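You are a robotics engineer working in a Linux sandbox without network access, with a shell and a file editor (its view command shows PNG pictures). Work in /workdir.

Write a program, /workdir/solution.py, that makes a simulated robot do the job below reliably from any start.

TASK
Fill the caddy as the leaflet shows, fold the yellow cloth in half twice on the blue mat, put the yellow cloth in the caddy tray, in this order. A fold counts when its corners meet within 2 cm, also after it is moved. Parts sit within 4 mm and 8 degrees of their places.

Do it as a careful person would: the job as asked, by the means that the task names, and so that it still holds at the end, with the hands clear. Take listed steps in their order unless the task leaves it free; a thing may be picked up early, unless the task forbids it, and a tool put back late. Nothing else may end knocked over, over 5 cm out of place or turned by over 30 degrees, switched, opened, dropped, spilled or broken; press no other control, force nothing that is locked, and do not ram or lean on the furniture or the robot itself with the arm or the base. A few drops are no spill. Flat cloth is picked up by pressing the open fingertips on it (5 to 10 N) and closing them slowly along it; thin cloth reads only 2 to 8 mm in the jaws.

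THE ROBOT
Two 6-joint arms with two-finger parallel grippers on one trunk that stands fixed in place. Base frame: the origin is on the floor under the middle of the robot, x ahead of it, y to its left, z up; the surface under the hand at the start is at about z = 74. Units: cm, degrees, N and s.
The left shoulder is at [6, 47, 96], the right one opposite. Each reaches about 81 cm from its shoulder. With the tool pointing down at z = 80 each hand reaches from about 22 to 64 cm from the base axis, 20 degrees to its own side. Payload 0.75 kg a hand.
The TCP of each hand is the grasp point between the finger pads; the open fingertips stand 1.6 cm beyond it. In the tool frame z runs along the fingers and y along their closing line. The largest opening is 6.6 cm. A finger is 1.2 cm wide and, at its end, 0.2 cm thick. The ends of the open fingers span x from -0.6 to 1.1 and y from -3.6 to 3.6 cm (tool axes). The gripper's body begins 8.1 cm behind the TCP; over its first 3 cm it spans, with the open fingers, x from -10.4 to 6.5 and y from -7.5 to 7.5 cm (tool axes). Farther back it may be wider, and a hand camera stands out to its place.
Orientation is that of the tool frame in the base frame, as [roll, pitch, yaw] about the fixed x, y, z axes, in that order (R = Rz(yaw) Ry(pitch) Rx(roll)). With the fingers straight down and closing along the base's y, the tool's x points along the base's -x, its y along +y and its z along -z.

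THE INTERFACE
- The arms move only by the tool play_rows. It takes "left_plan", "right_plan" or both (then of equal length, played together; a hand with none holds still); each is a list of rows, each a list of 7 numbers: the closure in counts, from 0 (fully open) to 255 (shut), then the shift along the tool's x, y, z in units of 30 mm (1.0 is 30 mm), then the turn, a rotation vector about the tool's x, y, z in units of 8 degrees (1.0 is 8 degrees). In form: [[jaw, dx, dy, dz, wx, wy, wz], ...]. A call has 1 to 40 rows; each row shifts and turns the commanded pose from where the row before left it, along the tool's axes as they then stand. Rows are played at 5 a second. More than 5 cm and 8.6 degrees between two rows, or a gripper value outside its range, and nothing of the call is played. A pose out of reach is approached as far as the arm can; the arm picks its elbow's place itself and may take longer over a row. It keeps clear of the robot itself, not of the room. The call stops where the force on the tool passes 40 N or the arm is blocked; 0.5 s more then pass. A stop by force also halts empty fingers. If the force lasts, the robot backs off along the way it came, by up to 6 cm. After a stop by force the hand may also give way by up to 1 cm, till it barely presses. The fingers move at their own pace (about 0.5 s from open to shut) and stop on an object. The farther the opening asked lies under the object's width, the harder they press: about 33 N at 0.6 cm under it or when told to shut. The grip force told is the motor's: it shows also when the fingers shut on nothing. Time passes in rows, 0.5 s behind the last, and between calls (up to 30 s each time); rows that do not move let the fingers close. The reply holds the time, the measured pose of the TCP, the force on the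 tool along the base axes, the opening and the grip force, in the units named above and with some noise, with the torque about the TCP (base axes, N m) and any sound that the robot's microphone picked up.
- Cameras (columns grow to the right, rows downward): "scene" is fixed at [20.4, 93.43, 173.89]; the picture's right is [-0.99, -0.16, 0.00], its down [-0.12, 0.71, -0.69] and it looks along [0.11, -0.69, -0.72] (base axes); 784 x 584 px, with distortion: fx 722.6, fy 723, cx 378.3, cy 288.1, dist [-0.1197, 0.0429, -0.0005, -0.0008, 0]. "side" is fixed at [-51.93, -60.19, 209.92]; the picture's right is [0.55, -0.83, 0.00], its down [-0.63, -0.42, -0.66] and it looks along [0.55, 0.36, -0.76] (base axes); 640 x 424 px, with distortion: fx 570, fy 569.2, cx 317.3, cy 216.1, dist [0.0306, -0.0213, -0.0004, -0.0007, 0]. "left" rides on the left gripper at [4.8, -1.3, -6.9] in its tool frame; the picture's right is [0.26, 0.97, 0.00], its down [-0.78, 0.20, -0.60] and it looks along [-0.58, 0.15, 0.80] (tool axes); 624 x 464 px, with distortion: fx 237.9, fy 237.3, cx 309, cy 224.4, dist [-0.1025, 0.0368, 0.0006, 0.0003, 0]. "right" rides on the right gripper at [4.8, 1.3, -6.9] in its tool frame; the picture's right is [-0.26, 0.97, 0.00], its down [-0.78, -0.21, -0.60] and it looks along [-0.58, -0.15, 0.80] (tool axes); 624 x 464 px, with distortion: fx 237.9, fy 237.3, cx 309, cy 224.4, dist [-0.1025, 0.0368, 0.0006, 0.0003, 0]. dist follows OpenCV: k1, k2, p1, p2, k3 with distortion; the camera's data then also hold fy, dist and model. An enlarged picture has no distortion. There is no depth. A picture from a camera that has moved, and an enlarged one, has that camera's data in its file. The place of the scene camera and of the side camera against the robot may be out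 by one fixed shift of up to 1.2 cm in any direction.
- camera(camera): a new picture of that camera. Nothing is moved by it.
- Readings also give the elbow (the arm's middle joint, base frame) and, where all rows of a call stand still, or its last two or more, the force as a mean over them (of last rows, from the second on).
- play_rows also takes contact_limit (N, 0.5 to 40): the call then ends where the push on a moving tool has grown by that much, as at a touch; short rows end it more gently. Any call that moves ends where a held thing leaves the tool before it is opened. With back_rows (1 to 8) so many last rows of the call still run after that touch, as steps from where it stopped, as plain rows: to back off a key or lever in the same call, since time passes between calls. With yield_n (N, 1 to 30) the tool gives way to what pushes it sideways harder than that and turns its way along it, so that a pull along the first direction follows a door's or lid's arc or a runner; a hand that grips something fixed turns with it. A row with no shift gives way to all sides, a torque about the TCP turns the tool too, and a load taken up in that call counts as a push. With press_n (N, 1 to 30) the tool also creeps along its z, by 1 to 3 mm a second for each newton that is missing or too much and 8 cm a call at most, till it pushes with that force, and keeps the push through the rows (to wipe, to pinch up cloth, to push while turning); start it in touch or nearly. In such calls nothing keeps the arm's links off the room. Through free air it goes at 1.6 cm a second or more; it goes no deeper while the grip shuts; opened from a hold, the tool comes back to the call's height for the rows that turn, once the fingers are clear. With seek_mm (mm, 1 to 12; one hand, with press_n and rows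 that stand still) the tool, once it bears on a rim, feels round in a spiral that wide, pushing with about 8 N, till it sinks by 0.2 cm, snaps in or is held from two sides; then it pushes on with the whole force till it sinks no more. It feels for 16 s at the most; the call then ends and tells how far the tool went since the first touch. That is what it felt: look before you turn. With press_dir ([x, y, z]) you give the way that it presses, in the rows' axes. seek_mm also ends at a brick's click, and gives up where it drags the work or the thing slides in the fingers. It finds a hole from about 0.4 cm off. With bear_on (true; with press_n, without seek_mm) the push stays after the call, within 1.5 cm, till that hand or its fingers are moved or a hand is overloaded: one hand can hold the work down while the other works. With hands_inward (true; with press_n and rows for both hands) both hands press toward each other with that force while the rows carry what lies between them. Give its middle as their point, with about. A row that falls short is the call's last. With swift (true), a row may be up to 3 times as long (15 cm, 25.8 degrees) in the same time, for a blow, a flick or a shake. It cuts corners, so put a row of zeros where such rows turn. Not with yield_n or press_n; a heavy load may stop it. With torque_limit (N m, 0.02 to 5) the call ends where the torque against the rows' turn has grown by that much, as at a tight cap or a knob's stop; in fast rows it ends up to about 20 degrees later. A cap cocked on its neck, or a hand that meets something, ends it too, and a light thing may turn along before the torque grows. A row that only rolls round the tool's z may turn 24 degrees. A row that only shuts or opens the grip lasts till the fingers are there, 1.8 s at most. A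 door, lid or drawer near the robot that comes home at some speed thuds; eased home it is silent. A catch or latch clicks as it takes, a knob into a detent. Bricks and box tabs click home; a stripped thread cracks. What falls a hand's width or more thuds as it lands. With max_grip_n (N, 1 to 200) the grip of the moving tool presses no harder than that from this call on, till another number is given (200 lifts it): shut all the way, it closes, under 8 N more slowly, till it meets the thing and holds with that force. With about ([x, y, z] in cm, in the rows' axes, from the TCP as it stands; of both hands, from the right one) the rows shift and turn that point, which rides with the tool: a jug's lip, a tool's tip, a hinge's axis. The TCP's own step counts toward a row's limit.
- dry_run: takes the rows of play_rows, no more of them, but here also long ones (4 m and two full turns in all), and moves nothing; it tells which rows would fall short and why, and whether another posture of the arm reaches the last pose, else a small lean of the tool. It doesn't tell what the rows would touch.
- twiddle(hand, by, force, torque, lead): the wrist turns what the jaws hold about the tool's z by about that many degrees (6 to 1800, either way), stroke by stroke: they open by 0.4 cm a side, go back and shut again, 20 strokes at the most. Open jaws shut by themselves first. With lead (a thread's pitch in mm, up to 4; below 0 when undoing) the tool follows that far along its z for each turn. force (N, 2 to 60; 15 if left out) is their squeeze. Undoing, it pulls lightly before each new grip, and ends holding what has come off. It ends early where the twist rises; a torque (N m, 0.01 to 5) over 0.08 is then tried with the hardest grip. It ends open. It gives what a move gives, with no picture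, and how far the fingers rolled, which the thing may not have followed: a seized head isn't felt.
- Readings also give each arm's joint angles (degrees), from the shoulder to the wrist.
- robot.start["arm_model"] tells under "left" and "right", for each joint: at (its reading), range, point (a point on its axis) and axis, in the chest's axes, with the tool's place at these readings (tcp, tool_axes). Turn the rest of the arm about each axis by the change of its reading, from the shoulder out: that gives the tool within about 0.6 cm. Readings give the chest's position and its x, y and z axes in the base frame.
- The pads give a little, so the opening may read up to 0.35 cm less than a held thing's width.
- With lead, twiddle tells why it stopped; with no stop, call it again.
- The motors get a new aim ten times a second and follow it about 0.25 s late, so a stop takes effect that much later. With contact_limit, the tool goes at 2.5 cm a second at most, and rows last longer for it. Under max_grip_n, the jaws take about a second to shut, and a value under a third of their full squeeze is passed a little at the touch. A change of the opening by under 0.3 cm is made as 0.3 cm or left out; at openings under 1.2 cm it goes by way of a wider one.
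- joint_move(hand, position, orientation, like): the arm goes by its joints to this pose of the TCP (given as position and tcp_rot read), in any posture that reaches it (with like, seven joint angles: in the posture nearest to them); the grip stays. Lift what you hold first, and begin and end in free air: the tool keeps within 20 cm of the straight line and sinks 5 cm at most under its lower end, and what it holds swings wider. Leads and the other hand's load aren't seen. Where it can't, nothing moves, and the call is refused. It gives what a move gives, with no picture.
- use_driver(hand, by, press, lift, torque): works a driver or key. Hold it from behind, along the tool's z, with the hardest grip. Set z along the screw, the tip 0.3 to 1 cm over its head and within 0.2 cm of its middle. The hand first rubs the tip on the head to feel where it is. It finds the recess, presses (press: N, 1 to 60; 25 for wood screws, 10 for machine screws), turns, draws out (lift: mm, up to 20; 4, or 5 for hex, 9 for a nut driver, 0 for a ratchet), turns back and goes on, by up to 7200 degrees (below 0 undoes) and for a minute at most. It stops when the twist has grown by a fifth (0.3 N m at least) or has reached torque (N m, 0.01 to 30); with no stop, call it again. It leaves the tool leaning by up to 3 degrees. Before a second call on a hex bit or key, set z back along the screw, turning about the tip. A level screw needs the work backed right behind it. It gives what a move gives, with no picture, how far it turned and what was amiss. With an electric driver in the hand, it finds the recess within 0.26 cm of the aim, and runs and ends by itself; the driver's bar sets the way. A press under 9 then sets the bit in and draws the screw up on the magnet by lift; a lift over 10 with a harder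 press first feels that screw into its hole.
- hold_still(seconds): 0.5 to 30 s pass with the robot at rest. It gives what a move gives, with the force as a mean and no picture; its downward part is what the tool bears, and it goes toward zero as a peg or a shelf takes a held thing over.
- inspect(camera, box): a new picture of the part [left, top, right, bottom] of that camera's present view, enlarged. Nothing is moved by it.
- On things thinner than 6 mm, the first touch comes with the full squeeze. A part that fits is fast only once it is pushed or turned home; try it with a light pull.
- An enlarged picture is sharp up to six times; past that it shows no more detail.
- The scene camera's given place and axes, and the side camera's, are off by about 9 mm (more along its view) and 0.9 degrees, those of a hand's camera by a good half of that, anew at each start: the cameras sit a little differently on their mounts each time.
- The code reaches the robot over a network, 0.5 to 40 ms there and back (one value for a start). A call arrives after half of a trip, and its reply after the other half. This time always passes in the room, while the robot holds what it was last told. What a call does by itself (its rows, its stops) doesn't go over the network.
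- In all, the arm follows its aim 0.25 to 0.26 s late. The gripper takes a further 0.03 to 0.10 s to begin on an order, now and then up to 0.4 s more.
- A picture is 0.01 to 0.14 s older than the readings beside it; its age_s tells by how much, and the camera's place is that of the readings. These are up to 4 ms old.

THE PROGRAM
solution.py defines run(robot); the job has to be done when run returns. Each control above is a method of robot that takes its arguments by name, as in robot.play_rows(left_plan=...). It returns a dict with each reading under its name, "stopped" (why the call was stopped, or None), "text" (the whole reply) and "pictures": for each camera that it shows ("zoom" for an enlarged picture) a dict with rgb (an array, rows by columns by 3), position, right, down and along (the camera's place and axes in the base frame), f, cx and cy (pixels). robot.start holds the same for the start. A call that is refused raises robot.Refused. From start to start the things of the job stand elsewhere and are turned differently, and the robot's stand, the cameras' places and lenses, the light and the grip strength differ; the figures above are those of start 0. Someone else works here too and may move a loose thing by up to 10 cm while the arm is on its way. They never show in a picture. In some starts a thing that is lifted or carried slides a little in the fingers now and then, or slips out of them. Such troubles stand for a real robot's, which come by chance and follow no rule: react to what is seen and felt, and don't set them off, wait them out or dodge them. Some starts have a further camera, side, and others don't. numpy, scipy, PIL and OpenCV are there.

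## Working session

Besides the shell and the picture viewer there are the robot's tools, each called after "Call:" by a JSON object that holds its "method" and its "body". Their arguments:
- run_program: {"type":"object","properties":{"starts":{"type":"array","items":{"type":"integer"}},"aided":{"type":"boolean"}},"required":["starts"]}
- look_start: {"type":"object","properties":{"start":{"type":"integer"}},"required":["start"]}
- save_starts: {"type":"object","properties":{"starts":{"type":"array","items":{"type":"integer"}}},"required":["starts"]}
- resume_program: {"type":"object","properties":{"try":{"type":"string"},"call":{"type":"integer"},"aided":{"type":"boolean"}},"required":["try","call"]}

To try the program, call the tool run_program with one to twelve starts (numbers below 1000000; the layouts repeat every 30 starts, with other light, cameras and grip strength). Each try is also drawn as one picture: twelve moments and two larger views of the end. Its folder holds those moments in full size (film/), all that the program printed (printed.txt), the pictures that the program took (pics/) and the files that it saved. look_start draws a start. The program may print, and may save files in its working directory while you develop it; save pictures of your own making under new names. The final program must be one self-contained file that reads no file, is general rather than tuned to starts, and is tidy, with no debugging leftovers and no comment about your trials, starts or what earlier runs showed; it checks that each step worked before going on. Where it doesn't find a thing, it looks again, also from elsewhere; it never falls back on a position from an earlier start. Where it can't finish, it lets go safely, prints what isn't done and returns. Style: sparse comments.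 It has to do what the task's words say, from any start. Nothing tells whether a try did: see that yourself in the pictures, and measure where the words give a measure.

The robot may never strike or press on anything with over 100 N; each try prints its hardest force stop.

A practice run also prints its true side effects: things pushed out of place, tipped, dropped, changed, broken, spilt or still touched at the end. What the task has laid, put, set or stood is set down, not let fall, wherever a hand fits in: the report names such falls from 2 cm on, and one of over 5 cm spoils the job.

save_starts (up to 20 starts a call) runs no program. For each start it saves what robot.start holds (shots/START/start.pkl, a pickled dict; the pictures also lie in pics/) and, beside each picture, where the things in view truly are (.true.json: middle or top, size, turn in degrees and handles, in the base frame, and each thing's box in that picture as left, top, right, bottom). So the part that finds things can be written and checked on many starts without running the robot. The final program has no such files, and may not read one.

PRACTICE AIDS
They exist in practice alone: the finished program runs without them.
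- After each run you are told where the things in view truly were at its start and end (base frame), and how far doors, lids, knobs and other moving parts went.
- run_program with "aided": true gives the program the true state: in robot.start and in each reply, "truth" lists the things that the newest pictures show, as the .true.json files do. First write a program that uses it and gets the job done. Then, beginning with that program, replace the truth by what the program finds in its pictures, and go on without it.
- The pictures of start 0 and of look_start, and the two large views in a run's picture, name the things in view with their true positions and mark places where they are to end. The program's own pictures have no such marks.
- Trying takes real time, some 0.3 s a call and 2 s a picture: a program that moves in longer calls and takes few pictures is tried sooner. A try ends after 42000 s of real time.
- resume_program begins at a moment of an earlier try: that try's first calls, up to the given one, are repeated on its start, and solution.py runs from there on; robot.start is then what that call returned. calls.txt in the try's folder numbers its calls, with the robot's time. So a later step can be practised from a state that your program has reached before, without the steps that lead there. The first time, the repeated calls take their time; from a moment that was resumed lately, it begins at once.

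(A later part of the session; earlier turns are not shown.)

```bash
cd /workdir; cat src/p5_caddy.py
```

```text
# ---------------------------------------------------------------- filling the caddy

def gripping(point, yaw, tilt):
    """The pose that has the point between its fingertips, with a level closing line."""
    return shifted(pose(point, point[2], yaw, tilt * heading(yaw)), -0.4 * np.sin(np.radians(tilt)) * heading(yaw))


def grips(arm, item, place, tilt):
    """The poses that hold the item at this place with the fingers tilted so far from its axis."""
    point = place.foot + max(4.6, item.shoulder - 1.8) * place.axis
    if place.axis[2]:
        turns = sorted(range(-140, 141, 10), key=abs) if abs(tilt) < 70 else ()
        return [gripping(point, bearing(arm.outward(point)) + turn, tilt) for turn in turns]
    side = 1 if tilt > 0 else -1
    cos, sin = heading(tilt - 90 * side)
    if cos < 0.69:
        return []
    tool = gripping(point, bearing(side * place.axis), tilt - 90 * side)
    return [arm.unwound(backed(tool, max(TIP - (item.width / 2 - 0.25 - 0.6 * abs(sin)) / cos, 0)))]


def footed(tool, foot, point):
    """The pose, moved so that the held item's foot is at the point."""
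    return np.r_[point - pose_frame(tool)[:3, :3] @ foot, tool[3:]]


Grasp = namedtuple("Grasp", "room arm tilt take")


class Filling:
    def __init__(self, table):
        self.table, self.left, self.right, self.places = table, table.left, table.right, table.places

    def overview(self, arm, point, distance=30):
        """Look at the point from three sides, and measure the caddy's place anew."""
        park(self.left if arm is self.right else self.right)
        arm.opening, ahead, views = arm.OPEN, arm.outward(point), []
        for side in (1, 0, -1):
            stances = [raised(facing(at_height(point, TABLE + 3), distance, bearing(ahead) + 35 * side,
                                     tilt * ahead + 15 * side * left_of(ahead)), CLEAR) for tilt in range(10, 51, 5)]
            travel(arm, next((s for s in stances if arm.reaches(s, 57)), within_reach(arm, stances[4])))
            views.append(look(arm))
        old = self.table.caddy
        fits = [fit for view in views if (fit := track_caddy(view, old)) is not None]
        rough = None if fits else find_rectangle(views, "dark", CADDY_SIZE, old[2] + np.arange(-30, 31, 2), old[:2], 30)
        if rough is not None:
            fits = [fit for view in views if (fit := track_caddy(view, rough)) is not None]
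        if fits:
            self.table.move_caddy(np.median(fits, 0))
        mark('overview', None, fits=len(fits), moved=self.table.caddy - old)  # dev
        return views

    def identify(self, views, item, near):
        well, spots = self.table.well(item), self.table.ground(near, 22)
        around = grid(well.foot, 2, 0.4).reshape(-1, 2)
        seated = find_standing(views, item, at_height(around[norm(around - well.foot[:2]) < 0.7], FLOOR))[0]
        options = [(seated, well), find_standing(views, item, at_height(around, RIM)),
                   find_standing(views, item, spots), find_lying(views, item, spots)]
        sure, place = max(options, key=first)
        mark('identify', None, item=item.name, sure=np.array([o[0] for o in options]) * 10, place=np.r_[place], true=where(item))  # dev
        return place if sure > 0.3 else None

    def locate(self, item):
        """Look for the item where it was last, then all round the caddy."""
        last = [self.places[item].foot[:2]] if item in self.places else []
        for near in last + list(placed(self.table.caddy, [(0, -14), (20, -10), (0, 10), (-22, -8)])):
            arm = self.right if norm(near - self.right.shoulder[:2]) < norm(near - self.left.shoulder[:2]) + 10 else self.left
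            place = self.identify(self.overview(arm, near), item, near)
            if place is not None:
                self.places[item] = place
                return place
        raise Trouble(f"the {item.name} was not found")

    def best_grip(self, arm, item, places, tilt, spare=0.5, wanted=0.9):
        """The room that the best pose for one of these places leaves, with the pose and the place."""
        hand, best = hand_points(min(item.width + spare, arm.OPEN)), (-9, None, None)
        for place in places:
            for rank, tool in enumerate(grips(arm, item, place, tilt)):
                if best[0] < wanted - rank / 120 and arm.stretch(tool) < 59.8:
                    path = [backed(tool, distance) for distance in (0, 3, 6, 10)]
                    if arm.reaches(tool, 59.8) and arm.reaches(path[-1], 59.8):
                        room = min(wanted, *(self.table.room(arm, p, hand, item) for p in path))
                        best = max(best, (room - rank / 120, tool, place), key=first)
        return best

    def plan(self, item, targets, steepest):
        source = self.places[item]
        best = Grasp(-0.65, None, 0, None)
        for tilt in sorted(range(0 if source.axis[2] else -steepest, steepest + 1, 4), key=abs):
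            for arm in (self.right, self.left):
                if best.room < 0.9 - abs(tilt) / 200 and grips(arm, item, source, tilt):
                    room = self.best_grip(arm, item, targets, tilt)[0]
                    if room - abs(tilt) / 200 > best.room:
                        spare, take, _ = self.best_grip(arm, item, [source], tilt, 2.0, 1.5)
                        best = max(best, Grasp(min(room, 0.6 * spare) - abs(tilt) / 200, arm, tilt, take), key=first)
        return best if best.arm else None

    def in_tray(self, item, turns=()):
        """Places in the tray where the item can wait for a better grip: upright, or lying so turned from the arm."""
        others = [foot + other.height / 2 * axis for other, (foot, axis) in self.places.items() if other is not item]
        spots = [spot for spot in placed(self.table.caddy, [(3.5, -5, FLOOR), (-3.5, -5, FLOOR), (3.5, 0, FLOOR)])
                 if all(norm(spot - other) > 8 for other in others)]
        axes = at_height(heading(bearing(self.right.outward(self.table.caddy)) + np.array(turns)), 0)
        return ([Place(spot + item.width / 2 * UP - item.height / 2 * axis, axis) for axis in axes for spot in spots]
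                or [Place(spot, UP) for spot in spots])

    def pick(self, item, grasp):
        """Gives the item's place in the tool's axes."""
        arm, tool, (foot, axis) = grasp.arm, grasp.take, self.places[item]
        park(self.left if arm is self.right else self.right)
        arm.opening = arm.OPEN
        travel(arm, backed(tool, 10))
        spots = at_height(grid(foot, 0.8, 0.4).reshape(-1, 2), foot[2])
        if axis[2] and standing_evidence(look(arm), item, spots).max() < 0.15:
            raise Trouble(f"the {item.name} no longer stands where it stood")
        arm.opening = min(item.width + 2.0, arm.OPEN)
        if arm.move(backed(tool, 7), backed(tool, 1), step=2.5, wait=1):
            raise Trouble(f"the way to the {item.name} is blocked")
        arm.settle(tool, 0.15, 5, height=0.2)
        inverse = np.linalg.inv(arm.tool)
        arm.jaws(item.width - 0.2, rows=5, wait=1)
        arm.jaws(0)
        self.check_grip(item, arm)
        return Place((inverse @ [*foot, 1])[:3] * [1, 0, 1], inverse[:3, :3] @ axis)

    def check_grip(self, item, arm, stopped=None):
        if stopped or abs(arm.gap - item.width) > 0.6:
            raise Trouble(f"the {item.name} is not firmly in the hand")

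    def carry(self, item, arm, held, tool):
        """Take the item to a pose by the lowest way that has room, going round the others if need be."""
        axes = [np.cross((0, 1, 0), held.axis), (0, 1, 0), held.axis]
        rims = [held.foot + at_height(item.width / 2 * heading(np.arange(0, 360, 45)), z) @ axes for z in (0, 3)]
        hand, start, tool = np.concatenate([hand_points(item.width), *rims]), arm.pose, arm.unwound(tool)
        detours = [(0, 0), *(size * heading(way) for size in (5, 9) for way in (0, 30, -30, 60, -60, 90, -90))]
        for lift, detour in product(range(4, 16, 2), detours):
            top = max(start[2] + lift, tool[2])
            stops = raised(start, top), raised(shifted(start, detour), top), raised(tool, top)
            path = np.concatenate([np.linspace(*stops[:2], 6)[2:], np.linspace(*stops[1:], 24)[1:]])
            if all(self.table.room(arm, p, hand, item) > 1.3 for p in path) and arm.reaches(stops[1], 60.3):
                break
        mark('carry', None, lift=lift, detour=detour)  # dev
        stopped = arm.move(*stops, tool, step=2.5, wait=1)
        self.places[item] = Place(at_height(arm.pose, TABLE), UP)
        self.check_grip(item, arm, stopped)

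    def seat(self, item, grasp, held):
        """Dip the tipped item's low edge into the well, draw it against the wall, right it and push it down."""
        arm = grasp.arm
        _, tool, well = self.best_grip(arm, item, [self.table.well(item)], grasp.tilt)
        mouth = np.r_[well.foot[:2], tool[5]]

        def over(forward, aside, z, tip=9):
            return footed(gripping(well.foot, tool[5], grasp.tilt + tip), held.foot, placed(mouth, [forward, aside, RIM + z]))

        def foot():
            point = arm.tool @ [*held.foot, 1]
            return np.r_[local(mouth, point), point[2] - RIM]

        self.carry(item, arm, held, over(0, 0, 1.8, 5))
        for forward, aside in ((0.35, 0), (0.6, 0.3), (0.6, -0.3)):
            arm.settle(over(forward, aside, 0.9), 0.12, 5, held.foot, 0.3)
            arm.move(over(forward - 0.2, aside, -0.6), step=0.3)
            trace = []  # dev
            for count in range(9):
                trace.append(foot())  # dev
                if foot()[2] < -0.6 or foot()[0] < -0.8:
                    break
                arm.move(over(foot()[0] - 0.22, aside + 0.1 * (-1) ** count, foot()[2] - 0.13), wait=1)
            self.check_grip(item, arm)
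            mark('dipped', arm, trace=np.array(trace), true=where(item))  # dev
            for tip in (9, 8, 6, 4, 2, 2):
                if -2.3 < foot()[2] < -0.4:
                    arm.move(over(*foot() - [0.1, 0, 0.5], tip), step=0.25, wait=1)
                    trace.append(foot())  # dev
            mark('seated', None, trace=np.array(trace[count + 1:]))  # dev
            if foot()[2] < -1.3:
                return self.let_go(item, arm, well, 0.5)
        raise Trouble(f"the {item.name} does not go into its well")

    def set_down(self, item, grasp, held, places):
        arm = grasp.arm
        _, tool, place = self.best_grip(arm, item, places, grasp.tilt)
        if tool is None:
            raise Trouble(f"there is no place for the {item.name}")
        self.carry(item, arm, held, footed(tool, held.foot, place.foot + 3.5 * UP))
        arm.move(shifted(arm.pose, z=-2), step=1)
        arm.press([arm.row()] * 8, 2)
        self.let_go(item, arm, place, 1.5)

    def let_go(self, item, arm, place, spare):
        self.places[item] = place
        arm.jaws(item.width + spare, rows=4)
        arm.move(backed(arm.pose, 10), step=2.5)

    def fetch(self, item):
        """Take the item to its well or, if no grip does for that, to the tray."""
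        for targets, steepest in (([self.table.well(item)], 60), (self.in_tray(item), 68),
                                  (self.in_tray(item, (150, -150, 120, -120)), 132), (self.in_tray(item, (80, -80, 40, -40)), 132)):
            if grasp := self.plan(item, targets, steepest):
                break
        else:
            raise Trouble(f"the {item.name} is out of reach")
        mark('plan', None, item=item.name, hand=grasp.arm.name, tilt=grasp.tilt, room=grasp.room, steepest=steepest)  # dev
        arm, held = grasp.arm, None
        try:
            held = self.pick(item, grasp)
            if steepest == 60:
                self.seat(item, grasp, held)
            else:
                self.set_down(item, grasp, held, targets)
        except Trouble as trouble:
            mark('trouble', None, why=str(trouble), gap=arm.gap)  # dev
            with suppress(Trouble):
                if held and abs(arm.gap - item.width) < 0.6:
                    return self.set_down(item, grasp, held, self.in_tray(item) + self.in_tray(item, range(0, 360, 45)))
            if held and arm.gap > 0.5:
                arm.press([arm.row()] * 25, 2)
            self.let_go(item, arm, self.places[item], 1.5)

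    def draw_caddy(self):
        """Draw the caddy a little nearer if a well is at the end of the arms' reach."""
        arm, caddy, well = self.right, self.table.caddy, self.table.well(ITEMS[0]).foot
        if min(norm(well - hand.shoulder * [1, 1, 0] - FLOOR * UP) for hand in (self.left, arm)) < 75.8:
            return
        way = -min(norm(well[:2] - arm.shoulder[:2]) - 74.8, 3.4) * arm.outward(well)
        options = [rolled(placed(caddy, [u, v, TABLE + 0.9]), caddy[2] + yaw, 0, tilt) for tilt in (0, 20, -20)
                   for u, v, yaw in ((8, -13.1, 180), (11.7, -9, 90), (5, -13.1, 180), (11.7, -5, 90), (2, -13.1, 180))]
        tool = max(options, key=lambda t: arm.reaches(t) * min(
            1, *(self.table.room(arm, shifted(t, w, 2 * norm(w) / norm(way)), hand_points(2.8)) for w in (0 * way, way))))
        park(self.left)
        arm.opening = 2.8
        travel(arm, shifted(tool, z=3))
        arm.settle(tool, 0.3, 3, height=0.25)
        arm.jaws(0, rows=3)
        mark('wall', arm, gap=arm.gap, way=way, tool=tool)  # dev
        arm.move(shifted(arm.pose, way), step=0.4, wait=1)
        arm.jaws(2.0)
        arm.move(shifted(arm.pose, z=6), step=2)

    def fill(self):
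        self.draw_caddy()
        for item in ITEMS:
            for _ in range(8):
                if norm(self.locate(item).foot - self.table.well(item).foot) < 0.1:
                    break
                self.fetch(item)
            else:
                raise Trouble(f"the {item.name} is not in its well")
```

```bash
cd /workdir; cat src/p6_cloth.py
```

```text
# ---------------------------------------------------------------- seeing and holding cloth

CLOTH = 29.3
TIP = 1.6

Corner = namedtuple("Corner", "point inward blunt")


class Patch:
    """The cloth as it lies on the table, seen from above."""

    CELL = 0.15

    def __init__(self, views, near, level=MAT_TOP + 0.3, grounds=("blue", "wood")):
        spots = grid(near, 45, self.CELL)
        yellow, ground = np.zeros((2,) + spots.shape[:2], bool)
        for view in views:
            pixels = view.project(at_height(spots, level))
            yellow |= sample(view.mask("yellow"), pixels) > 0.5
            ground |= sample(sum(map(view.mask, grounds)) > 0, pixels) > 0.5
        ground = cv2.morphologyEx(np.uint8(ground), cv2.MORPH_OPEN, disc(2)) > 0
        mask = ndimage.binary_fill_holes(largest(cv2.morphologyEx(np.uint8(yellow & ~ground), cv2.MORPH_CLOSE, disc(2))))
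        self.points, self.area = spots[mask], mask.sum() * self.CELL ** 2
        if self.area < 15:
            raise Trouble("the cloth is not in view")
        columns, rows = cv2.findContours(np.uint8(mask), cv2.RETR_EXTERNAL, cv2.CHAIN_APPROX_NONE)[0][0][:, 0].T
        self.middle, self.rim = self.points.mean(0), spots[rows, columns]
        self.bare = cv2.dilate(np.uint8(ground), disc(5))[rows, columns] > 0
        self.tree = KDTree(self.points)

    def inward(self, point, radius=4):
        return unit(self.points[self.tree.query_ball_point(point, radius)].mean(0) - point)

    def corner(self, way, near=None, span=np.inf):
        """Where the rim's sides meet. Blunt tells how unlike a square corner it is: 1 is 12 degrees or 0.6 cm amiss."""
        point = self.farthest(way, near, span)
        rim = np.roll(self.rim, -norm(self.rim - point).argmin(), 0) - point
        sides = [side[np.abs(np.maximum.accumulate(norm(side)) - 3.7) < 2] for side in (rim, rim[::-1])]
        if min(map(len, sides)) < 5:
            return Corner(point, -unit(way), np.inf)
        ways = np.array([unit((norm(side) - norm(side).mean()) @ side) for side in sides])
        normals = left_of(ways)
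        vertex = np.linalg.lstsq(normals, [side.mean(0) @ n for side, n in zip(sides, normals)], rcond=None)[0]
        blunt = max(abs(np.degrees(np.arcsin(ways[0] @ ways[1]))) / 12, (norm(rim - vertex).min() - 0.2) / 0.6)
        if blunt > 1.5:
            return Corner(point, self.inward(point), blunt)
        return Corner(point + vertex, unit(ways.sum(0)), blunt)

    def farthest(self, way, near=None, span=np.inf):
        rim = self.rim if near is None else self.rim[self.bare & (norm(self.rim - near) < span)]
        if not len(rim):
            raise Trouble("the cloth's corner is not where it was")
        return rim[rim @ unit(way) > (rim @ unit(way)).max() - 0.1].mean(0)

    def extent(self, way):
        return np.ptp(self.rim @ way)


def largest(mask):
    labels, _ = ndimage.label(mask)
    return labels == 1 + np.bincount(labels.ravel(), minlength=2)[1:].argmax()


def lowest_corner(views, grip):
    """A point a little above the lowest one of the cloth that hangs from the grip."""
    heights = np.arange(max(grip[2] - 1.45 * CLOTH, RIM + 2), grip[2] - 0.3 * CLOTH, 0.3)
    spots = np.array([at_height(grid(grip, 13, 0.3), z) for z in heights])
    votes, fingers = np.zeros(spots.shape[:3]), np.all([view.mask("dark") for view in views], 0)
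    for view in views:
        near = cv2.dilate(cv2.erode(np.uint8(view.mask("yellow")), disc(1)), disc(16))
        yellow = cv2.dilate(cv2.erode(near & view.mask("straw"), disc(1)), disc(3))
        votes += sample(np.maximum(yellow, 0.6 * fingers), view.project(spots))
    hull = spots[largest(votes > 2.5)]
    if len(hull) < 300:
        raise Trouble("the hanging cloth's lowest corner was not seen")
    tip = np.median(hull[hull[:, 2] < hull[0, 2] + 0.1], 0)
    return tip + 2.0 * unit(hull[norm(hull - tip) < 3.5].mean(0) - tip)


def fingertips(arm):
    return (arm.tool @ [0, 0, TIP, 1])[:3]


def check_hold(*arms):
    for arm in arms:
        if arm.gap < 0.035:
            raise Trouble(f"the {arm.name} hand does not hold the cloth")


def hand_cloud(arm, tool):
    matrix, wrist = pose_frame(tool), backed(tool, arm.HAND)[:3]
    way = at_height(-arm.outward(wrist), 0.5)
    forearm = wrist + block((0, 12), (-3, 3), (-3, 3)) @ [way, at_height(left_of(way), 0), (0, 0, 1)]
    return np.concatenate([hand_points(arm.OPEN) @ matrix[:3, :3].T + matrix[:3, 3], forearm])


def dangling(arm, point, spin, lean=(0, 0)):
    """The pose with the fingertips at this point in the air, leaning farther out only where it must."""
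    out = arm.outward(point)
    most = min(48 + 3 * (point[2] - TABLE), 90) - lean @ out
    for short in range(30):
        for tilt in sorted(np.arange(-40, max(most, 1), 3), key=abs):
            tool = backed(pose(point[:2] - short * out, point[2], spin, lean + tilt * out), TIP)
            if arm.stretch(tool) < 60 and arm.reaches(tool, 57.5 + norm(tool[3:5]) / 18):
                return tool
    raise Trouble(f"the {arm.name} hand cannot hold the cloth there")


def level(point, way, back=0):
    """The pose with level fingers that point this way, at the point or so far short of it."""
    return backed(pose(point, point[2], way, 90 * heading(way)), back)


def rolled(point, yaw, roll=0, tilt=0):
    """The pose with the fingertips on the point and the wrist rolled to the right and tilted back."""
    axes = rot([0, 0, yaw]) @ rot([roll, 0, 0]) @ rot([0, -tilt, 0]) @ np.diag([-1, 1, -1])
    return backed(frame_pose(frame(point, axes)), TIP)


def scooping(xy, z, yaw, roll, tilt):
    """The rolled pose, half open, whose lower fingertip is this high over the mat."""
    lower = rolled(at_height(xy, MAT_TOP + 0.15 + 0.5 * np.sin(np.radians(tilt)) + z), yaw, roll, tilt)
    return np.r_[(pose_frame(lower) @ [0, 1.7, 0, 1])[:3], lower[3:]]


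def sweep(stops, step=3.0, wait=1):
    """Move one or both hands through their stops, keeping time with each other."""
    legs = {arm: [arm.pose, *map(arm.unwound, poses)] for arm, poses in stops.items()}
    ways = np.diff(list(legs.values()), axis=1)
    counts = np.maximum(norm(ways[..., :3]) / step, norm(ways[..., 3:]) / 7).max(0).astype(int) + 1
    paths = {arm: [] for arm in legs}
    for arm, poses in legs.items():
        for start, end, count in zip(poses, poses[1:], counts):
            line = list(np.linspace(start, end, count + 1)[1:])
            bent = min(arm.joints_for(tool)[4] for tool in line) > 10
            paths[arm] += line if bent else arm.turning(start, end, count)
    holders = [arm for arm in paths if arm.opening == 0 and arm.gap > 0.08]
    for _ in range(4):
        stopped = follow(paths, wait=wait)
        if not stopped:
            return
        check_hold(*holders)
        if "left the tool" not in stopped:
            break
        done = sum(norm(np.array(path)[:, :3] - arm.pose[:3]) for arm, path in paths.items()).argmin()
        paths = {arm: path[done:] for arm, path in paths.items()}
    raise Trouble("a move was stopped")


def work_jaws(arm, opening, way, force):
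    """Press the fingertips down level, then open or close them along the table while the hand goes this way."""
    arm.press([arm.row()] * 5, force)
    mark('pressed', arm, tool=arm.pose)  # dev
    rows = [arm.row((0, 0, 0, -np.degrees(arm.tool[2, 1] / arm.tool[2, 2]) / 8, 0, 0)), arm.row()]
    step = np.r_[at_height(way, 0) @ arm.tool[:3, :3] / 3 / 5, 0, 0, 0]
    for arm.opening in np.linspace(arm.opening, opening, 6)[1:]:
        rows.append(arm.row(step))
    if arm.press(rows + [arm.row()], force)["stopped"]:
        arm.jaws(opening)


def pinch(arm, tool, openings, inward=(0, 0)):
    """Pinch up cloth, from ever wider openings until it holds. A narrow one takes only the top layer.

    With inward, the pose is that of the outer finger, and the inner one stands still. Gives the opening."""
    for opening in openings:
        arm.opening, half = opening, opening / 2 * np.array(inward)
        sweep({arm: [shifted(tool, half, 1.5)]})
        arm.settle(shifted(tool, half, 0.5), 0.2, 3, height=0.4)
        work_jaws(arm, 0, half, P['force'])
        arm.move(shifted(arm.pose, z=1), shifted(arm.pose, z=2.2), step=1, wait=1)
        mark('pinched', arm, opening=opening, gap=10 * arm.gap)  # dev
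        if arm.gap > 0.11:
            return opening
    arm.jaws(opening)
    raise Trouble(f"the {arm.name} hand does not get hold of the cloth")


def release(*arms, way=(0, 0)):
    for arm in arms:
        arm.opening = 2.5
    sweep({arm: [arm.pose] * 2 for arm in arms})
    ways = {arm: way - (2 + norm(way)) * arm.outward(arm.pose) * (arm.stretch(arm.pose) > 58) for arm in arms}
    follow({arm: [shifted(arm.pose, min(z / 4, 1) * ways[arm], z) for z in (2, 4, 7, 11)] for arm in arms})
```

```bash
cd /workdir; cat src/p7_fold.py
```

```text
# ---------------------------------------------------------------- folding

def excess(values):
    return np.maximum(values, 0).max(-1)


class Folding:
    """The bench is where both hands can spread the cloth: x runs away from its near right corner, y to the left."""

    def __init__(self, table):
        self.table, self.left, self.right = table, table.left, table.right
        self.bench = self.choose_bench()
        self.yaw = self.bench[2]
        self.ahead, self.across = heading(self.yaw), heading(self.yaw + 90)
        self.tried = []

    def choose_bench(self):
        left, right, mat, caddy = self.left, self.right, self.table.mat, self.table.caddy
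        spots, options = grid(mat[:2] - CLOTH / 2, 16, 1.0).reshape(-1, 1, 2), []
        for yaw in range(-30, 22, 3):
            def at(*points):
                return spots + placed(np.array([0, 0, yaw]), CLOTH * np.array(points))

            def distance(arm, *points):
                return norm(at(*points) - arm.shoulder[:2])

            off_mat = outside(mat, MAT_SIZE, at(*[(x, y) for x in (0, 0.5, 1) for y in (0, 1)]))
            lean = np.clip((distance(right, (0, 0)) - 57) / 10, 0, 1)
            lacking = np.max([excess(distance(right, (0, 0)) - 68), excess(distance(right, (0.7, 0)) - 77),
                              excess(24 - distance(left, (0, 1))), excess(distance(left, (0.85, 0.55)) - 70),
                              excess(distance(left, (0.3, 0.5)) - 54), excess(off_mat - 3),
                              excess(28 + 3 * lean - at((0, 0))[..., 0]), excess(28 - at((0, 1))[..., 0]),
                              excess(3.5 - outside(caddy, CADDY_SIZE, at(*[(x / 7, 0) for x in range(8)])))], 0)
            cost = 20 * lacking + np.maximum(off_mat + 2, 0).sum(-1) + 0.3 * excess(distance(right, (0, 0)) - 59)
            options.append((cost.min(), *spots[cost.argmin(), 0], yaw))
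        return np.array(min(options)[1:])

    def at(self, x, y, z=0):
        return placed(self.bench, [x, y, MAT_TOP + z])

    def clear(self, arm, tool):
        """The pose, raised until the hand is clear of what stands on the table."""
        options = (shifted(tool, z=z) for z in range(16))
        return next((t for t in options if self.table.room(arm, t, hand_points(2.5)) > 2), tool)

    def stand_by(self):
        arm, rest = self.right, pose((32, -28), 97, 40)
        if norm(arm.pose[:3] - rest[:3]) > 4:
            arm.move(raised(arm.pose, CLEAR - 4), raised(shifted(arm.pose, -6 * arm.outward(arm.pose)), CLEAR))
            arm.swing(rest)

    def peer(self, arm, point, distance, turn=0):
        """Look at the point from as nearly straight above as the arm can."""
        ahead = arm.outward(point)
        point = point[:2] - 0.1 * distance * heading(bearing(ahead) + turn)
        stances = [facing(at_height(point, TABLE), distance, bearing(ahead) + turn, tilt * ahead)
                   for tilt in range(-10, 61, 5)]
        stance = next((s for s in stances if arm.reaches(s, 58)), within_reach(arm, stances[4]))
        arm.opening = arm.OPEN
        sweep({arm: [raised(arm.pose, min(stance[2], CLEAR)), self.clear(arm, stance)]}, 4)
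        return look(arm)

    def find_cloth(self, near, distance=44):
        self.stand_by()
        views, patch = [], None
        for turn, elsewhere in ((0, (14, 14)), (50, (14, -10)), (-50, (14, 38)), (0, None)):
            views.append(self.peer(self.left, near, distance, turn))
            try:
                patch = Patch(views, near)
            except Trouble:
                near = elsewhere and self.at(*elsewhere)
                continue
            if patch.bare.mean() > 0.97:
                break
            near = (patch.middle + patch.rim[~patch.bare].mean(0)) / 2
        if patch is None:
            raise Trouble("the cloth was not found")
        return patch

    def pinches(self, arm, point, ridges, count=1):
        """The best poses with both fingertips on the point, closing about square to a ridge, with their cost."""
        options = [((turn / 10) ** 2 + (tilt / 40) ** 2 + (heading(ridge) @ arm.outward(point) < -0.3), ridge + turn, tilt)
                   for ridge in ridges for turn in range(-40, 41, 8) for tilt in range(-44, 49, 4)]
        found = []
        for cost, yaw, tilt in sorted(options):
            tool = backed(pose(point, MAT_TOP, yaw, tilt * heading(yaw)), TIP)
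            if (len(found) < count and arm.stretch(tool) < 60 and arm.reaches(tool, 57.5 + abs(tilt) / 18)
                    and min(self.table.room(arm, shifted(tool, z=z), hand_points(arm.OPEN)) for z in (0, 6)) > 1):
                found.append((cost, tool))
        if not found:
            raise Trouble(f"the {arm.name} hand does not reach the cloth")
        return found

    def pinch_pair(self, aims):
        """For each arm's point and ridge, a pose that leaves room for the other hand."""
        right, left = self.right, self.left
        first, second = (self.pinches(arm, *aims[arm], 60) for arm in (right, left))
        trees = [KDTree(hand_cloud(right, tool)) for _, tool in first]
        clouds = [np.concatenate([hand_cloud(left, shifted(tool, z=z)) for z in (0, 4, 8)]) for _, tool in second]
        for _, i, j in sorted((a[0] + b[0], i, j) for i, a in enumerate(first) for j, b in enumerate(second)):
            if trees[i].query(clouds[j], distance_upper_bound=2.5)[0].min() > 2.5:
                return {right: first[i][1], left: second[j][1]}
        raise Trouble("there is no room for both hands")

    def carry(self, span, *stops, step=4.5, over=None):
        """Move both hands, this far apart, through stops (x, z) over the bench or another place."""
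        left, right = self.left, self.right
        over = np.r_[self.at(0, 2)[:2], self.yaw] if over is None else over
        across = heading(over[2] + 90)
        rights = [self.clear(right, dangling(right, placed(over, [x, 0, MAT_TOP + z]), over[2] + 90, 15 * across))
                  for x, z in stops]
        lefts = [dangling(left, backed(shifted(tool, span * across), -TIP)[:3], over[2] - 90, -15 * across)
                 for tool in rights]
        sweep({right: rights, left: lefts}, step)

    def over_stand(self, span, *stops):
        """Carry through stops (distance, elevation) from the front edge of the robot's own stand."""
        stops = [(0, STAND_TOP - MAT_TOP) + distance * heading(180 - elevation) for distance, elevation in stops]
        self.carry(span, *stops, over=np.array([STAND_FRONT, -span / 2, 0]))

    def straighten(self, span, hang=19.3):
        """A hanging edge keeps the curl of lying and would tuck under. Bending it over an edge takes that out."""
        self.over_stand(span, (hang + 4, 112), *[(hang, elevation) for elevation in (90, 65, 40, 15, 40, 65, 90)],
                        (hang + 5, 104))

    def put_down(self):
        """Lay whatever the hands hold on the mat and draw them back."""
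        holders = [arm for arm in (self.right, self.left) if arm.opening == 0]
        if self.right not in holders:
            self.stand_by()
        elif self.left not in holders:
            park(self.left)
        span = min(norm(fingertips(self.left) - fingertips(self.right)) - 1, 24) if len(holders) == 2 else 12
        if holders:
            high = max(fingertips(arm)[2] for arm in holders) - MAT_TOP
            stops = (18, max(high, 16)), (28, max(high - 8, 16)), (24, min(high, 25)), (12, 11), (1, 3)
            try:
                sweep({arm: [self.clear(arm, dangling(arm, self.at(x, 3 + span * (arm is self.left), z),
                                                      self.yaw - 60 * arm.side)) for x, z in stops]
                       for arm in holders}, 4.5)
            finally:
                release(*holders)
            self.stand_by()

    def take_rim(self, patch):
        """The left hand pinches the cloth where it sticks out farthest."""
        left, rim = self.left, patch.rim[::3]
        cost = (sum(norm(rim - spot) < 4 for spot in self.tried[-2:]) + ~patch.bare[::3] - norm(rim - patch.middle) / 50
                + 3 * (outside(self.table.caddy, CADDY_SIZE, rim) < 6) + 3 * (norm(rim - left.shoulder[:2]) > 66)
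                + 3 * (rim[:, 0] < STAND_FRONT + 10) + 2 * (outside(self.table.mat, MAT_SIZE, rim) > 3))
        spot = rim[cost.argmin()]
        self.tried.append(spot)
        inward = patch.inward(spot)
        tool = self.pinches(left, spot + 3.5 * inward, bearing(inward) + np.arange(0, 360, 90))[0][1]
        sweep({left: [shifted(tool, z=12)]}, 4, wait=0)
        pinch(left, tool, (3.5, 4.5, 6))

    def find_tip(self, holder, taker, near, way, back, heights):
        views = []
        for turn, z in zip((18, -18, 0), heights):
            around = way - turn * taker.side
            aim = around + 8 * taker.side
            tool = pose(near[:2] - back * heading(around), z + 0.17 * back, aim, 80 * heading(aim))
            taker.swing(self.clear(taker, tool))
            views.append(look(taker))
        return lowest_corner(views, fingertips(holder))

    def take_tip(self, holder, taker):
        """One hand lets the cloth hang and the other takes its lowest corner. Gives the length between them."""
        def aloft(arm, y):
            point = np.array([38.0, y * arm.side, 126.0])
            return dangling(arm, point, bearing(arm.outward(point)))

        if taker.opening == 0:
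            sweep({holder: [aloft(holder, 7)], taker: [aloft(taker, 7)]}, 4, wait=0)
            taker.jaws(taker.OPEN)
            sweep({taker: [aloft(taker, 24)]}, 4, wait=0)
        else:
            sweep({holder: [dangling(holder, fingertips(holder) + [0, 0, 28], holder.pose[5]), aloft(holder, 7)]},
                  4, wait=0)
        top = backed(aloft(holder, 7), -TIP)[:3]
        way = bearing(taker.outward(top)) - 42 * taker.side
        taker.opening = taker.OPEN
        tip = self.find_tip(holder, taker, top, way, 21, (95, 92, 89))
        mark('length', None, length=norm(tip - top))  # dev
        turn = wrap(way + 180 - bearing(tip - top))
        turn -= np.clip(turn, -40, 40)
        goal = top + [0, 0, 95 - tip[2]]
        if goal[2] < 110:
            raise Trouble("the cloth hangs in a bundle")
        sweep({holder: [dangling(holder, goal, holder.pose[5] + turn)]}, wait=2)
        grasp = self.find_tip(holder, taker, goal + rot([0, 0, turn]) @ (tip - top), way, 13, (94.5, 93, 91))
        mark('tip', None, tip=grasp)  # dev
        if not 88 < grasp[2] < goal[2] - 13 or not taker.reaches(level(grasp, way), 60):
            raise Trouble("the hanging corner is out of reach")
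        sweep({taker: [level(grasp, way, 7), level(grasp, way, -0.5)]}, 2)
        taker.settle(level(grasp, way, -0.5), 0.4, 2, height=0.3)
        taker.jaws(0, rows=4)
        mark('caught', taker, gap=10 * taker.gap)  # dev
        return norm(fingertips(holder) - grasp)

    def take_diagonal(self):
        """Pass the cloth from hand to hand until they hold opposite corners."""
        holder, taker = self.left, self.right
        for count in range(5):
            length = self.take_tip(holder, taker)
            if count and length > 1.12 * CLOTH:
                return length
            holder, taker = taker, holder
        raise Trouble("the cloth does not hang open")

    def lay_triangle(self, span):
        """Draw the two free corners open over an edge, and lay them down one on the other."""
        self.over_stand(span - 6, (30, 120))
        self.over_stand(span, (19, 115), (17, 60), (28, 12))
        mark('combed')  # dev
        self.over_stand(span, (33, 60), (31, 100))
        self.carry(span, (27, 26), (20, 20), (4, 5), (1, 3))
        release(self.left)

    def open_triangle(self):
        """The left hand takes only the upper of the two corners and turns it up like a page."""
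        left, anchor = self.left, fingertips(self.right)
        patch = Patch([self.peer(left, self.at(15, 19), 36)], self.at(14, 14))
        apex = patch.rim[patch.rim @ self.ahead > (patch.rim @ self.ahead).max() - 4]
        spot = apex.mean(0) - P['apex'] * self.ahead
        mark('trail', left, spot=spot, wide=np.ptp(apex @ self.across), far=norm(spot - anchor[:2]))  # dev
        if np.ptp(apex @ self.across) > 16 or norm(spot - anchor[:2]) < CLOTH - 11:
            raise Trouble("no corner trails behind")
        tool = self.pinches(left, spot, [self.yaw + P['ridge']])[0][1]
        sweep({left: [shifted(tool, z=12)]}, 4, wait=0)
        pinch(left, tool, (2.8, 3.1, 3.4, 3.8, 4.2))
        edge = fingertips(left) - anchor
        sweep({left: [dangling(left, anchor + rot(at_height(-angle * self.across, 0)) @ edge, tool[5])
                      for angle in (30, 60, 90)]})
        mark('paged', left)  # dev

    def spread(self):
        """Hang the cloth from both hands and draw it away over the mat, so that its free corners lie near."""
        span = min(norm(fingertips(self.left) - fingertips(self.right)), CLOTH - 5)
        sweep({arm: [dangling(arm, at_height(fingertips(arm), 91), arm.pose[5])] for arm in (self.left, self.right)},
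              4, wait=0)
        self.carry(span - 1, (8, 31))
        self.straighten(span)
        self.carry(span, (-4, 31))
        mark('hung')  # dev
        self.carry(span, (-3, 28), (4, 24.5), (12, 17), (21, 7), (26, 2))
        release(self.left, self.right, way=3 * self.ahead)

    def near_corners(self, patch):
        """The two near corners, if the cloth lies about open."""
        points, _, blunt = map(np.array, zip(*[patch.corner(side * self.across - self.ahead) for side in (-1, 1)]))
        mark('corners', None, corners=points, blunt=blunt, width=norm(points[1] - points[0]), area=patch.area)  # dev
        wide = CLOTH - 3.5 < norm(points[1] - points[0]) < CLOTH + 1.5
        return points if wide and patch.area > 0.55 * CLOTH ** 2 and blunt.max() < 4 else None

    def take_corners(self, corners):
        """Pinch a hem at both near corners. Gives the distance between the hands and each hem's width."""
        left, right = self.left, self.right
        across = unit(corners[1] - corners[0])
        seen = {arm: Patch([self.peer(left, point, 20)], point).corner(left_of(across) + arm.side * across, point, 4)
                for arm, point in zip((right, left), corners)}
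        alongs = {arm: heading(bearing(corner.inward) - 45 * arm.side) if corner.blunt < 1.5 else -arm.side * across
                  for arm, corner in seen.items()}
        turn, side, edge, scoop = STYLES[P['style']]
        spots = {arm: seen[arm].point + side * along + edge * arm.side * left_of(along) for arm, along in alongs.items()}
        tools = self.pinch_pair({arm: (spots[arm], [bearing(along) + turn * arm.side]) for arm, along in alongs.items()})
        right.opening = right.OPEN
        sweep({left: [shifted(tools[left], z=7)]}, 4, wait=0)
        right.swing(shifted(tools[right], -8 * right.outward(corners[0]), 13))
        sweep({right: [shifted(tools[right], z=7)]})
        hems = {}
        for arm, corner in seen.items():
            moved = Patch([look(arm)], corner.point).corner(-corner.inward, corner.point, 4).point - corner.point
            mark('hover', None, corner=corner.point, blunt=corner.blunt, moved=moved)  # dev
            trusted = arm is left or norm(moved) > 1.2
            inward = heading(bearing(alongs[arm]) + (90 - turn) * arm.side)
            hems[arm] = pinch(arm, shifted(tools[arm], moved * trusted), (5, 6.6) if scoop else (3.4, 4.0, 4.6), inward * (not scoop))
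            hems[arm] = 1.4 if scoop else hems[arm]
        return min(norm(fingertips(left) - fingertips(right)),
                   CLOTH - 2 * side - sum(hems.values()) * heading(turn)[1]) - P['slack'], hems

    def first_fold(self, span, hems):
        """Lay the lower half of the hanging cloth down, going away, and come back to its corners."""
        left, right = self.left, self.right
        turn, side, margin, scoop = STYLES[P['style']]
        hem = margin + np.mean(list(hems.values())) * heading(turn)[0]
        hang = CLOTH - hem
        grips = {right: self.at(hem, 2)[:2], left: self.at(hem, 2 + span)[:2]}
        tools = self.pinch_pair({arm: (grips[arm], [self.yaw - arm.side * (90 - turn)]) for arm in grips})

        def stop(arm, x, z):
            return dangling(arm, at_height(grips[arm] + (x - hem) * self.ahead, MAT_TOP + z), tools[arm][5], tools[arm][3:5])

        def go(*stops, step):
            sweep({arm: [stop(arm, *place) for place in stops] for arm in grips}, step)

        for bent in (6, 7):
            go((9, 14), (9, hang + 5), step=4)
            self.straighten(span - 0.5, hang - bent)
            go((-3.5, hang + 5), step=4)
            mark('hung2')  # dev
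            go((-2.4, hang + 0.7), (4.6, hang - 3), (15.1, hang - 13), step=4)
            go((10.6, hang - 15.3), (6, 7), step=2.3)
            corners = {}
            for arm, grip in grips.items():
                corners[arm] = Patch([look(arm)], grip).corner(arm.side * self.across - self.ahead, grip, 12)
                mark('lower', None, corner=corners[arm].point, blunt=corners[arm].blunt)  # dev
            edge = corners[left].point - corners[right].point
            if max(corner.blunt for corner in corners.values()) < 1.7 and abs(norm(edge) - CLOTH) < 1.5:
                break
        else:
            self.spread()
            raise Trouble("the lower half of the cloth does not lie flat")
        across, middle = unit(edge), corners[right].point + edge / 2
        grips = {arm: middle - (margin + hems[arm] * heading(turn)[0] + P['in1']) * left_of(across) + (arm.side * span / 2 - P['bias1']) * across for arm in grips}
        go((hem + 1, 4), (hem, 1.2), step=1.5)
        go((hem, 0.8), step=1)
        mark('placed', left, grips=np.array([grips[right], grips[left]]))  # dev
        if scoop:
            return release(left, right)
        for arm in grips:
            work_jaws(arm, hems[arm] + P['more'], -hems[arm] / 2 * heading(bearing(across) - 90 - turn * arm.side), P['soft'])
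            mark('unpinched', arm)  # dev
        follow({arm: [shifted(arm.pose, -max(z / 4 - 1, 0) * arm.outward(arm.pose), z) for z in (1.5, 4, 7, 11)] for arm in grips})

    def crease_grasp(self, crease, yaw):
        """Roll and tilt with which the right hand can slip a finger under the crease, or None."""
        hand = hand_points(3.4)
        for roll, tilt in ((42, 12), (42, 22), (36, 12), (36, 22), (42, 32), (36, 32), (30, 32), (30, 40)):
            tools = [scooping(crease + x * heading(yaw + 90), 0, yaw, roll, tilt) for x in (-1.5, 1.6)]
            if all(self.right.reaches(t, 59.5) for t in tools) and self.table.room(self.right, tools[0], hand) > 0.5:
                return roll, tilt
        return None

    def choose_lay(self, yaw):
        """Where on the mat the second crease is to lie, so that both hands get there."""
        spots = grid(self.table.mat, 20, 1.0).reshape(-1, 2)
        outline = placed(np.array([0, 0, yaw]), [(x, y) for x in (-7.4, 7.4) for y in (-1, 15)])
        off_mat = outside(self.table.mat, MAT_SIZE, spots[:, None] + outline).max(1)
        wrist = spots + 21.6 * np.sin(np.radians(P['roll'])) * heading(yaw - 90)
        reach = norm(spots - self.right.shoulder[:2])
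        cost = (np.maximum(off_mat + 3.5, 0) ** 2 + np.maximum(norm(wrist - self.left.shoulder[:2]) - 58, 0) ** 2
                + np.maximum(reach - 71, 0) ** 2 + 0.1 * reach
                + 0.1 * np.maximum(10 - outside(self.table.caddy, CADDY_SIZE, spots), 0) ** 2)
        for spot in spots[cost.argsort()[:200]]:
            if all(self.crease_grasp(spot + x * heading(yaw + 90), yaw) for x in (-1, 1)):
                return spot
        raise Trouble("no place on the mat suits both hands")

    def second_fold(self):
        """Lift the strip by its middle, so that its halves hang together, and lay them down sideways."""
        left = self.left
        strip = self.find_cloth(self.at(8, 15), 30)
        ends = np.array([strip.farthest(side * self.across - self.ahead) for side in (-1, 1)])
        yaw = self.yaw + wrap(cv2.minAreaRect(np.float32(strip.rim))[2] - self.yaw, 90)
        ahead, across = heading(yaw), heading(yaw + 90)
        mark('strip', None, ends=ends, yaw=yaw, size=np.array([strip.extent(ahead), strip.extent(across)]), area=strip.area, middle=strip.middle)  # dev
        if abs(strip.extent(ahead) - CLOTH / 2) > 2 or abs(strip.extent(across) - CLOTH) > 2.5:
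            raise Trouble("the first fold is not even")
        yaw = bearing(ends[1] - ends[0]) - 90 + P['skew']
        middle = ends.mean(0) + ((strip.middle - ends.mean(0)) @ heading(yaw)) * heading(yaw) + P['bias2'] * across
        tool = rolled(at_height(middle, MAT_TOP + 0.2), yaw)
        crease = self.choose_lay(yaw)
        sweep({left: [shifted(tool, z=8)]}, 4, wait=0)
        pinch(left, tool, (left.OPEN,) * 2)
        if left.gap < 0.27:
            raise Trouble("the pinch missed the strip's lower layer")

        def stop(y, z, roll=0):
            return rolled(at_height(crease + (y + 2.5) * across, MAT_TOP + z), yaw, roll)

        sweep({left: [shifted(tool, z=15)]}, 2)
        mark('draped', left)  # dev
        sweep({left: [stop(P['run'], 15), stop(P['run'], 13.2)]}, 2)
        mark('over', left)  # dev
        sweep({left: [stop(9, P['skim']), stop(5, 7, P['roll'] / 5), stop(1.5, 3.3, P['roll'] * 0.7), stop(0, P['low'], P['roll'])]}, P['speed'])
        mark('down', left, crease=crease)  # dev
        check_hold(left)
        left.jaws(1.6)
        left.move(shifted(left.pose, -P['push'] * across, 3), shifted(left.pose, -P['push'] * across, 6), step=1.5)
        return crease + 7 * across, yaw

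    def store(self, near, yaw):
        """Take the folded cloth by its second crease and draw it low over the wall into the tray."""
        right, caddy = self.right, self.table.caddy
        square = Patch([self.peer(self.left, near, 26)], near, MAT_TOP + 0.7)
        yaw += wrap(cv2.minAreaRect(np.float32(square.rim))[2] - yaw, 90)
        ahead, across = heading(yaw), heading(yaw + 90)
        band = square.points[np.abs((square.points - square.middle) @ ahead) < 1]
        crease = square.middle + ((band - square.middle) @ across).min() * across
        lean = self.crease_grasp(crease, yaw)
        mark('square', None, yaw=yaw, size=np.array([square.extent(ahead), square.extent(across)]), area=square.area, crease=crease, lean=lean)  # dev
        if max(abs(square.extent(way) - CLOTH / 2) for way in (ahead, across)) > 3:
            raise Trouble("the second fold is not even")
        if lean is None:
            raise Trouble("the right hand does not reach the folded cloth")
        park(self.left)
        right.opening = 3.4

        def low(y, z):
            return scooping(crease + y * across, z, yaw, *lean)

        right.swing(low(-3, 12))
        sweep({right: [low(-1.5, 1.2)]})
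        right.settle(low(-1.5, 0.15), 0.3, 3, height=0.12)
        sweep({right: [low(P['deep'], 0)]}, 1)
        mark('under', right, tool=low(P['deep'], 0))  # dev
        rows = []
        for right.opening in np.linspace(3.4, 0, 5)[1:]:
            rows.append(right.row((0, -0.07, 0, 0, 0, 0)))
        right.play(rows + [right.row()] * 2)
        sweep({right: [shifted(right.pose, z=2)]}, 1)
        mark('taken', right)  # dev
        check_hold(right)

        def over(u, z):
            return rolled(placed(caddy, [u, -3.3, TABLE + z]), caddy[2] + 90, *lean)

        sweep({right: [over(-15, 4.5), over(-8, 4), over(0, 2.7), over(5.5, 1.8)]}, 1.5)
        mark('in', right)  # dev
        check_hold(right)
        right.jaws(1.6)
        right.move(shifted(right.pose, 3 * heading(caddy[2]), 3), shifted(right.pose, 4 * heading(caddy[2]), 12), step=1.5)
        self.peer(right, placed(caddy, [0, -3]), 26)
        mark('stored', None)  # dev

    def take_back(self):
        """Lift the cloth out of the tray and lay it on the mat."""
        right, tray = self.right, placed(self.table.caddy, [0, -3])
        park(self.left)
        patch = Patch([self.peer(right, tray, 26)], tray, FLOOR + 0.7)
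        spot = placed(self.table.caddy, np.clip(local(self.table.caddy, patch.middle) - 4, (-6, -8), (6, 0)))
        tool = shifted(self.pinches(right, spot, [bearing(right.outward(spot))])[0][1], z=0.7)
        sweep({right: [shifted(tool, z=10)]}, 4, wait=0)
        pinch(right, tool, (3.4, 4.5, 6))
        sweep({right: [dangling(right, at_height(placed(self.table.caddy, [u, -7]), TABLE + z), tool[5])
                       for u, z in ((-7, 12), (-14, 22))]})

    def lay_open(self):
        """Gives the two near corners of the spread cloth."""
        for _ in range(5):
            patch = self.find_cloth(self.at(12, 14)[:2])
            corners = self.near_corners(patch)
            if corners is not None:
                return corners
            self.take_rim(patch)
            self.lay_triangle(self.take_diagonal() - 1)
            self.open_triangle()
            self.spread()
        raise Trouble("the cloth does not lie open")

    def fold_and_store(self):
        self.first_fold(*self.take_corners(self.lay_open()))
        self.store(*self.second_fold())
```

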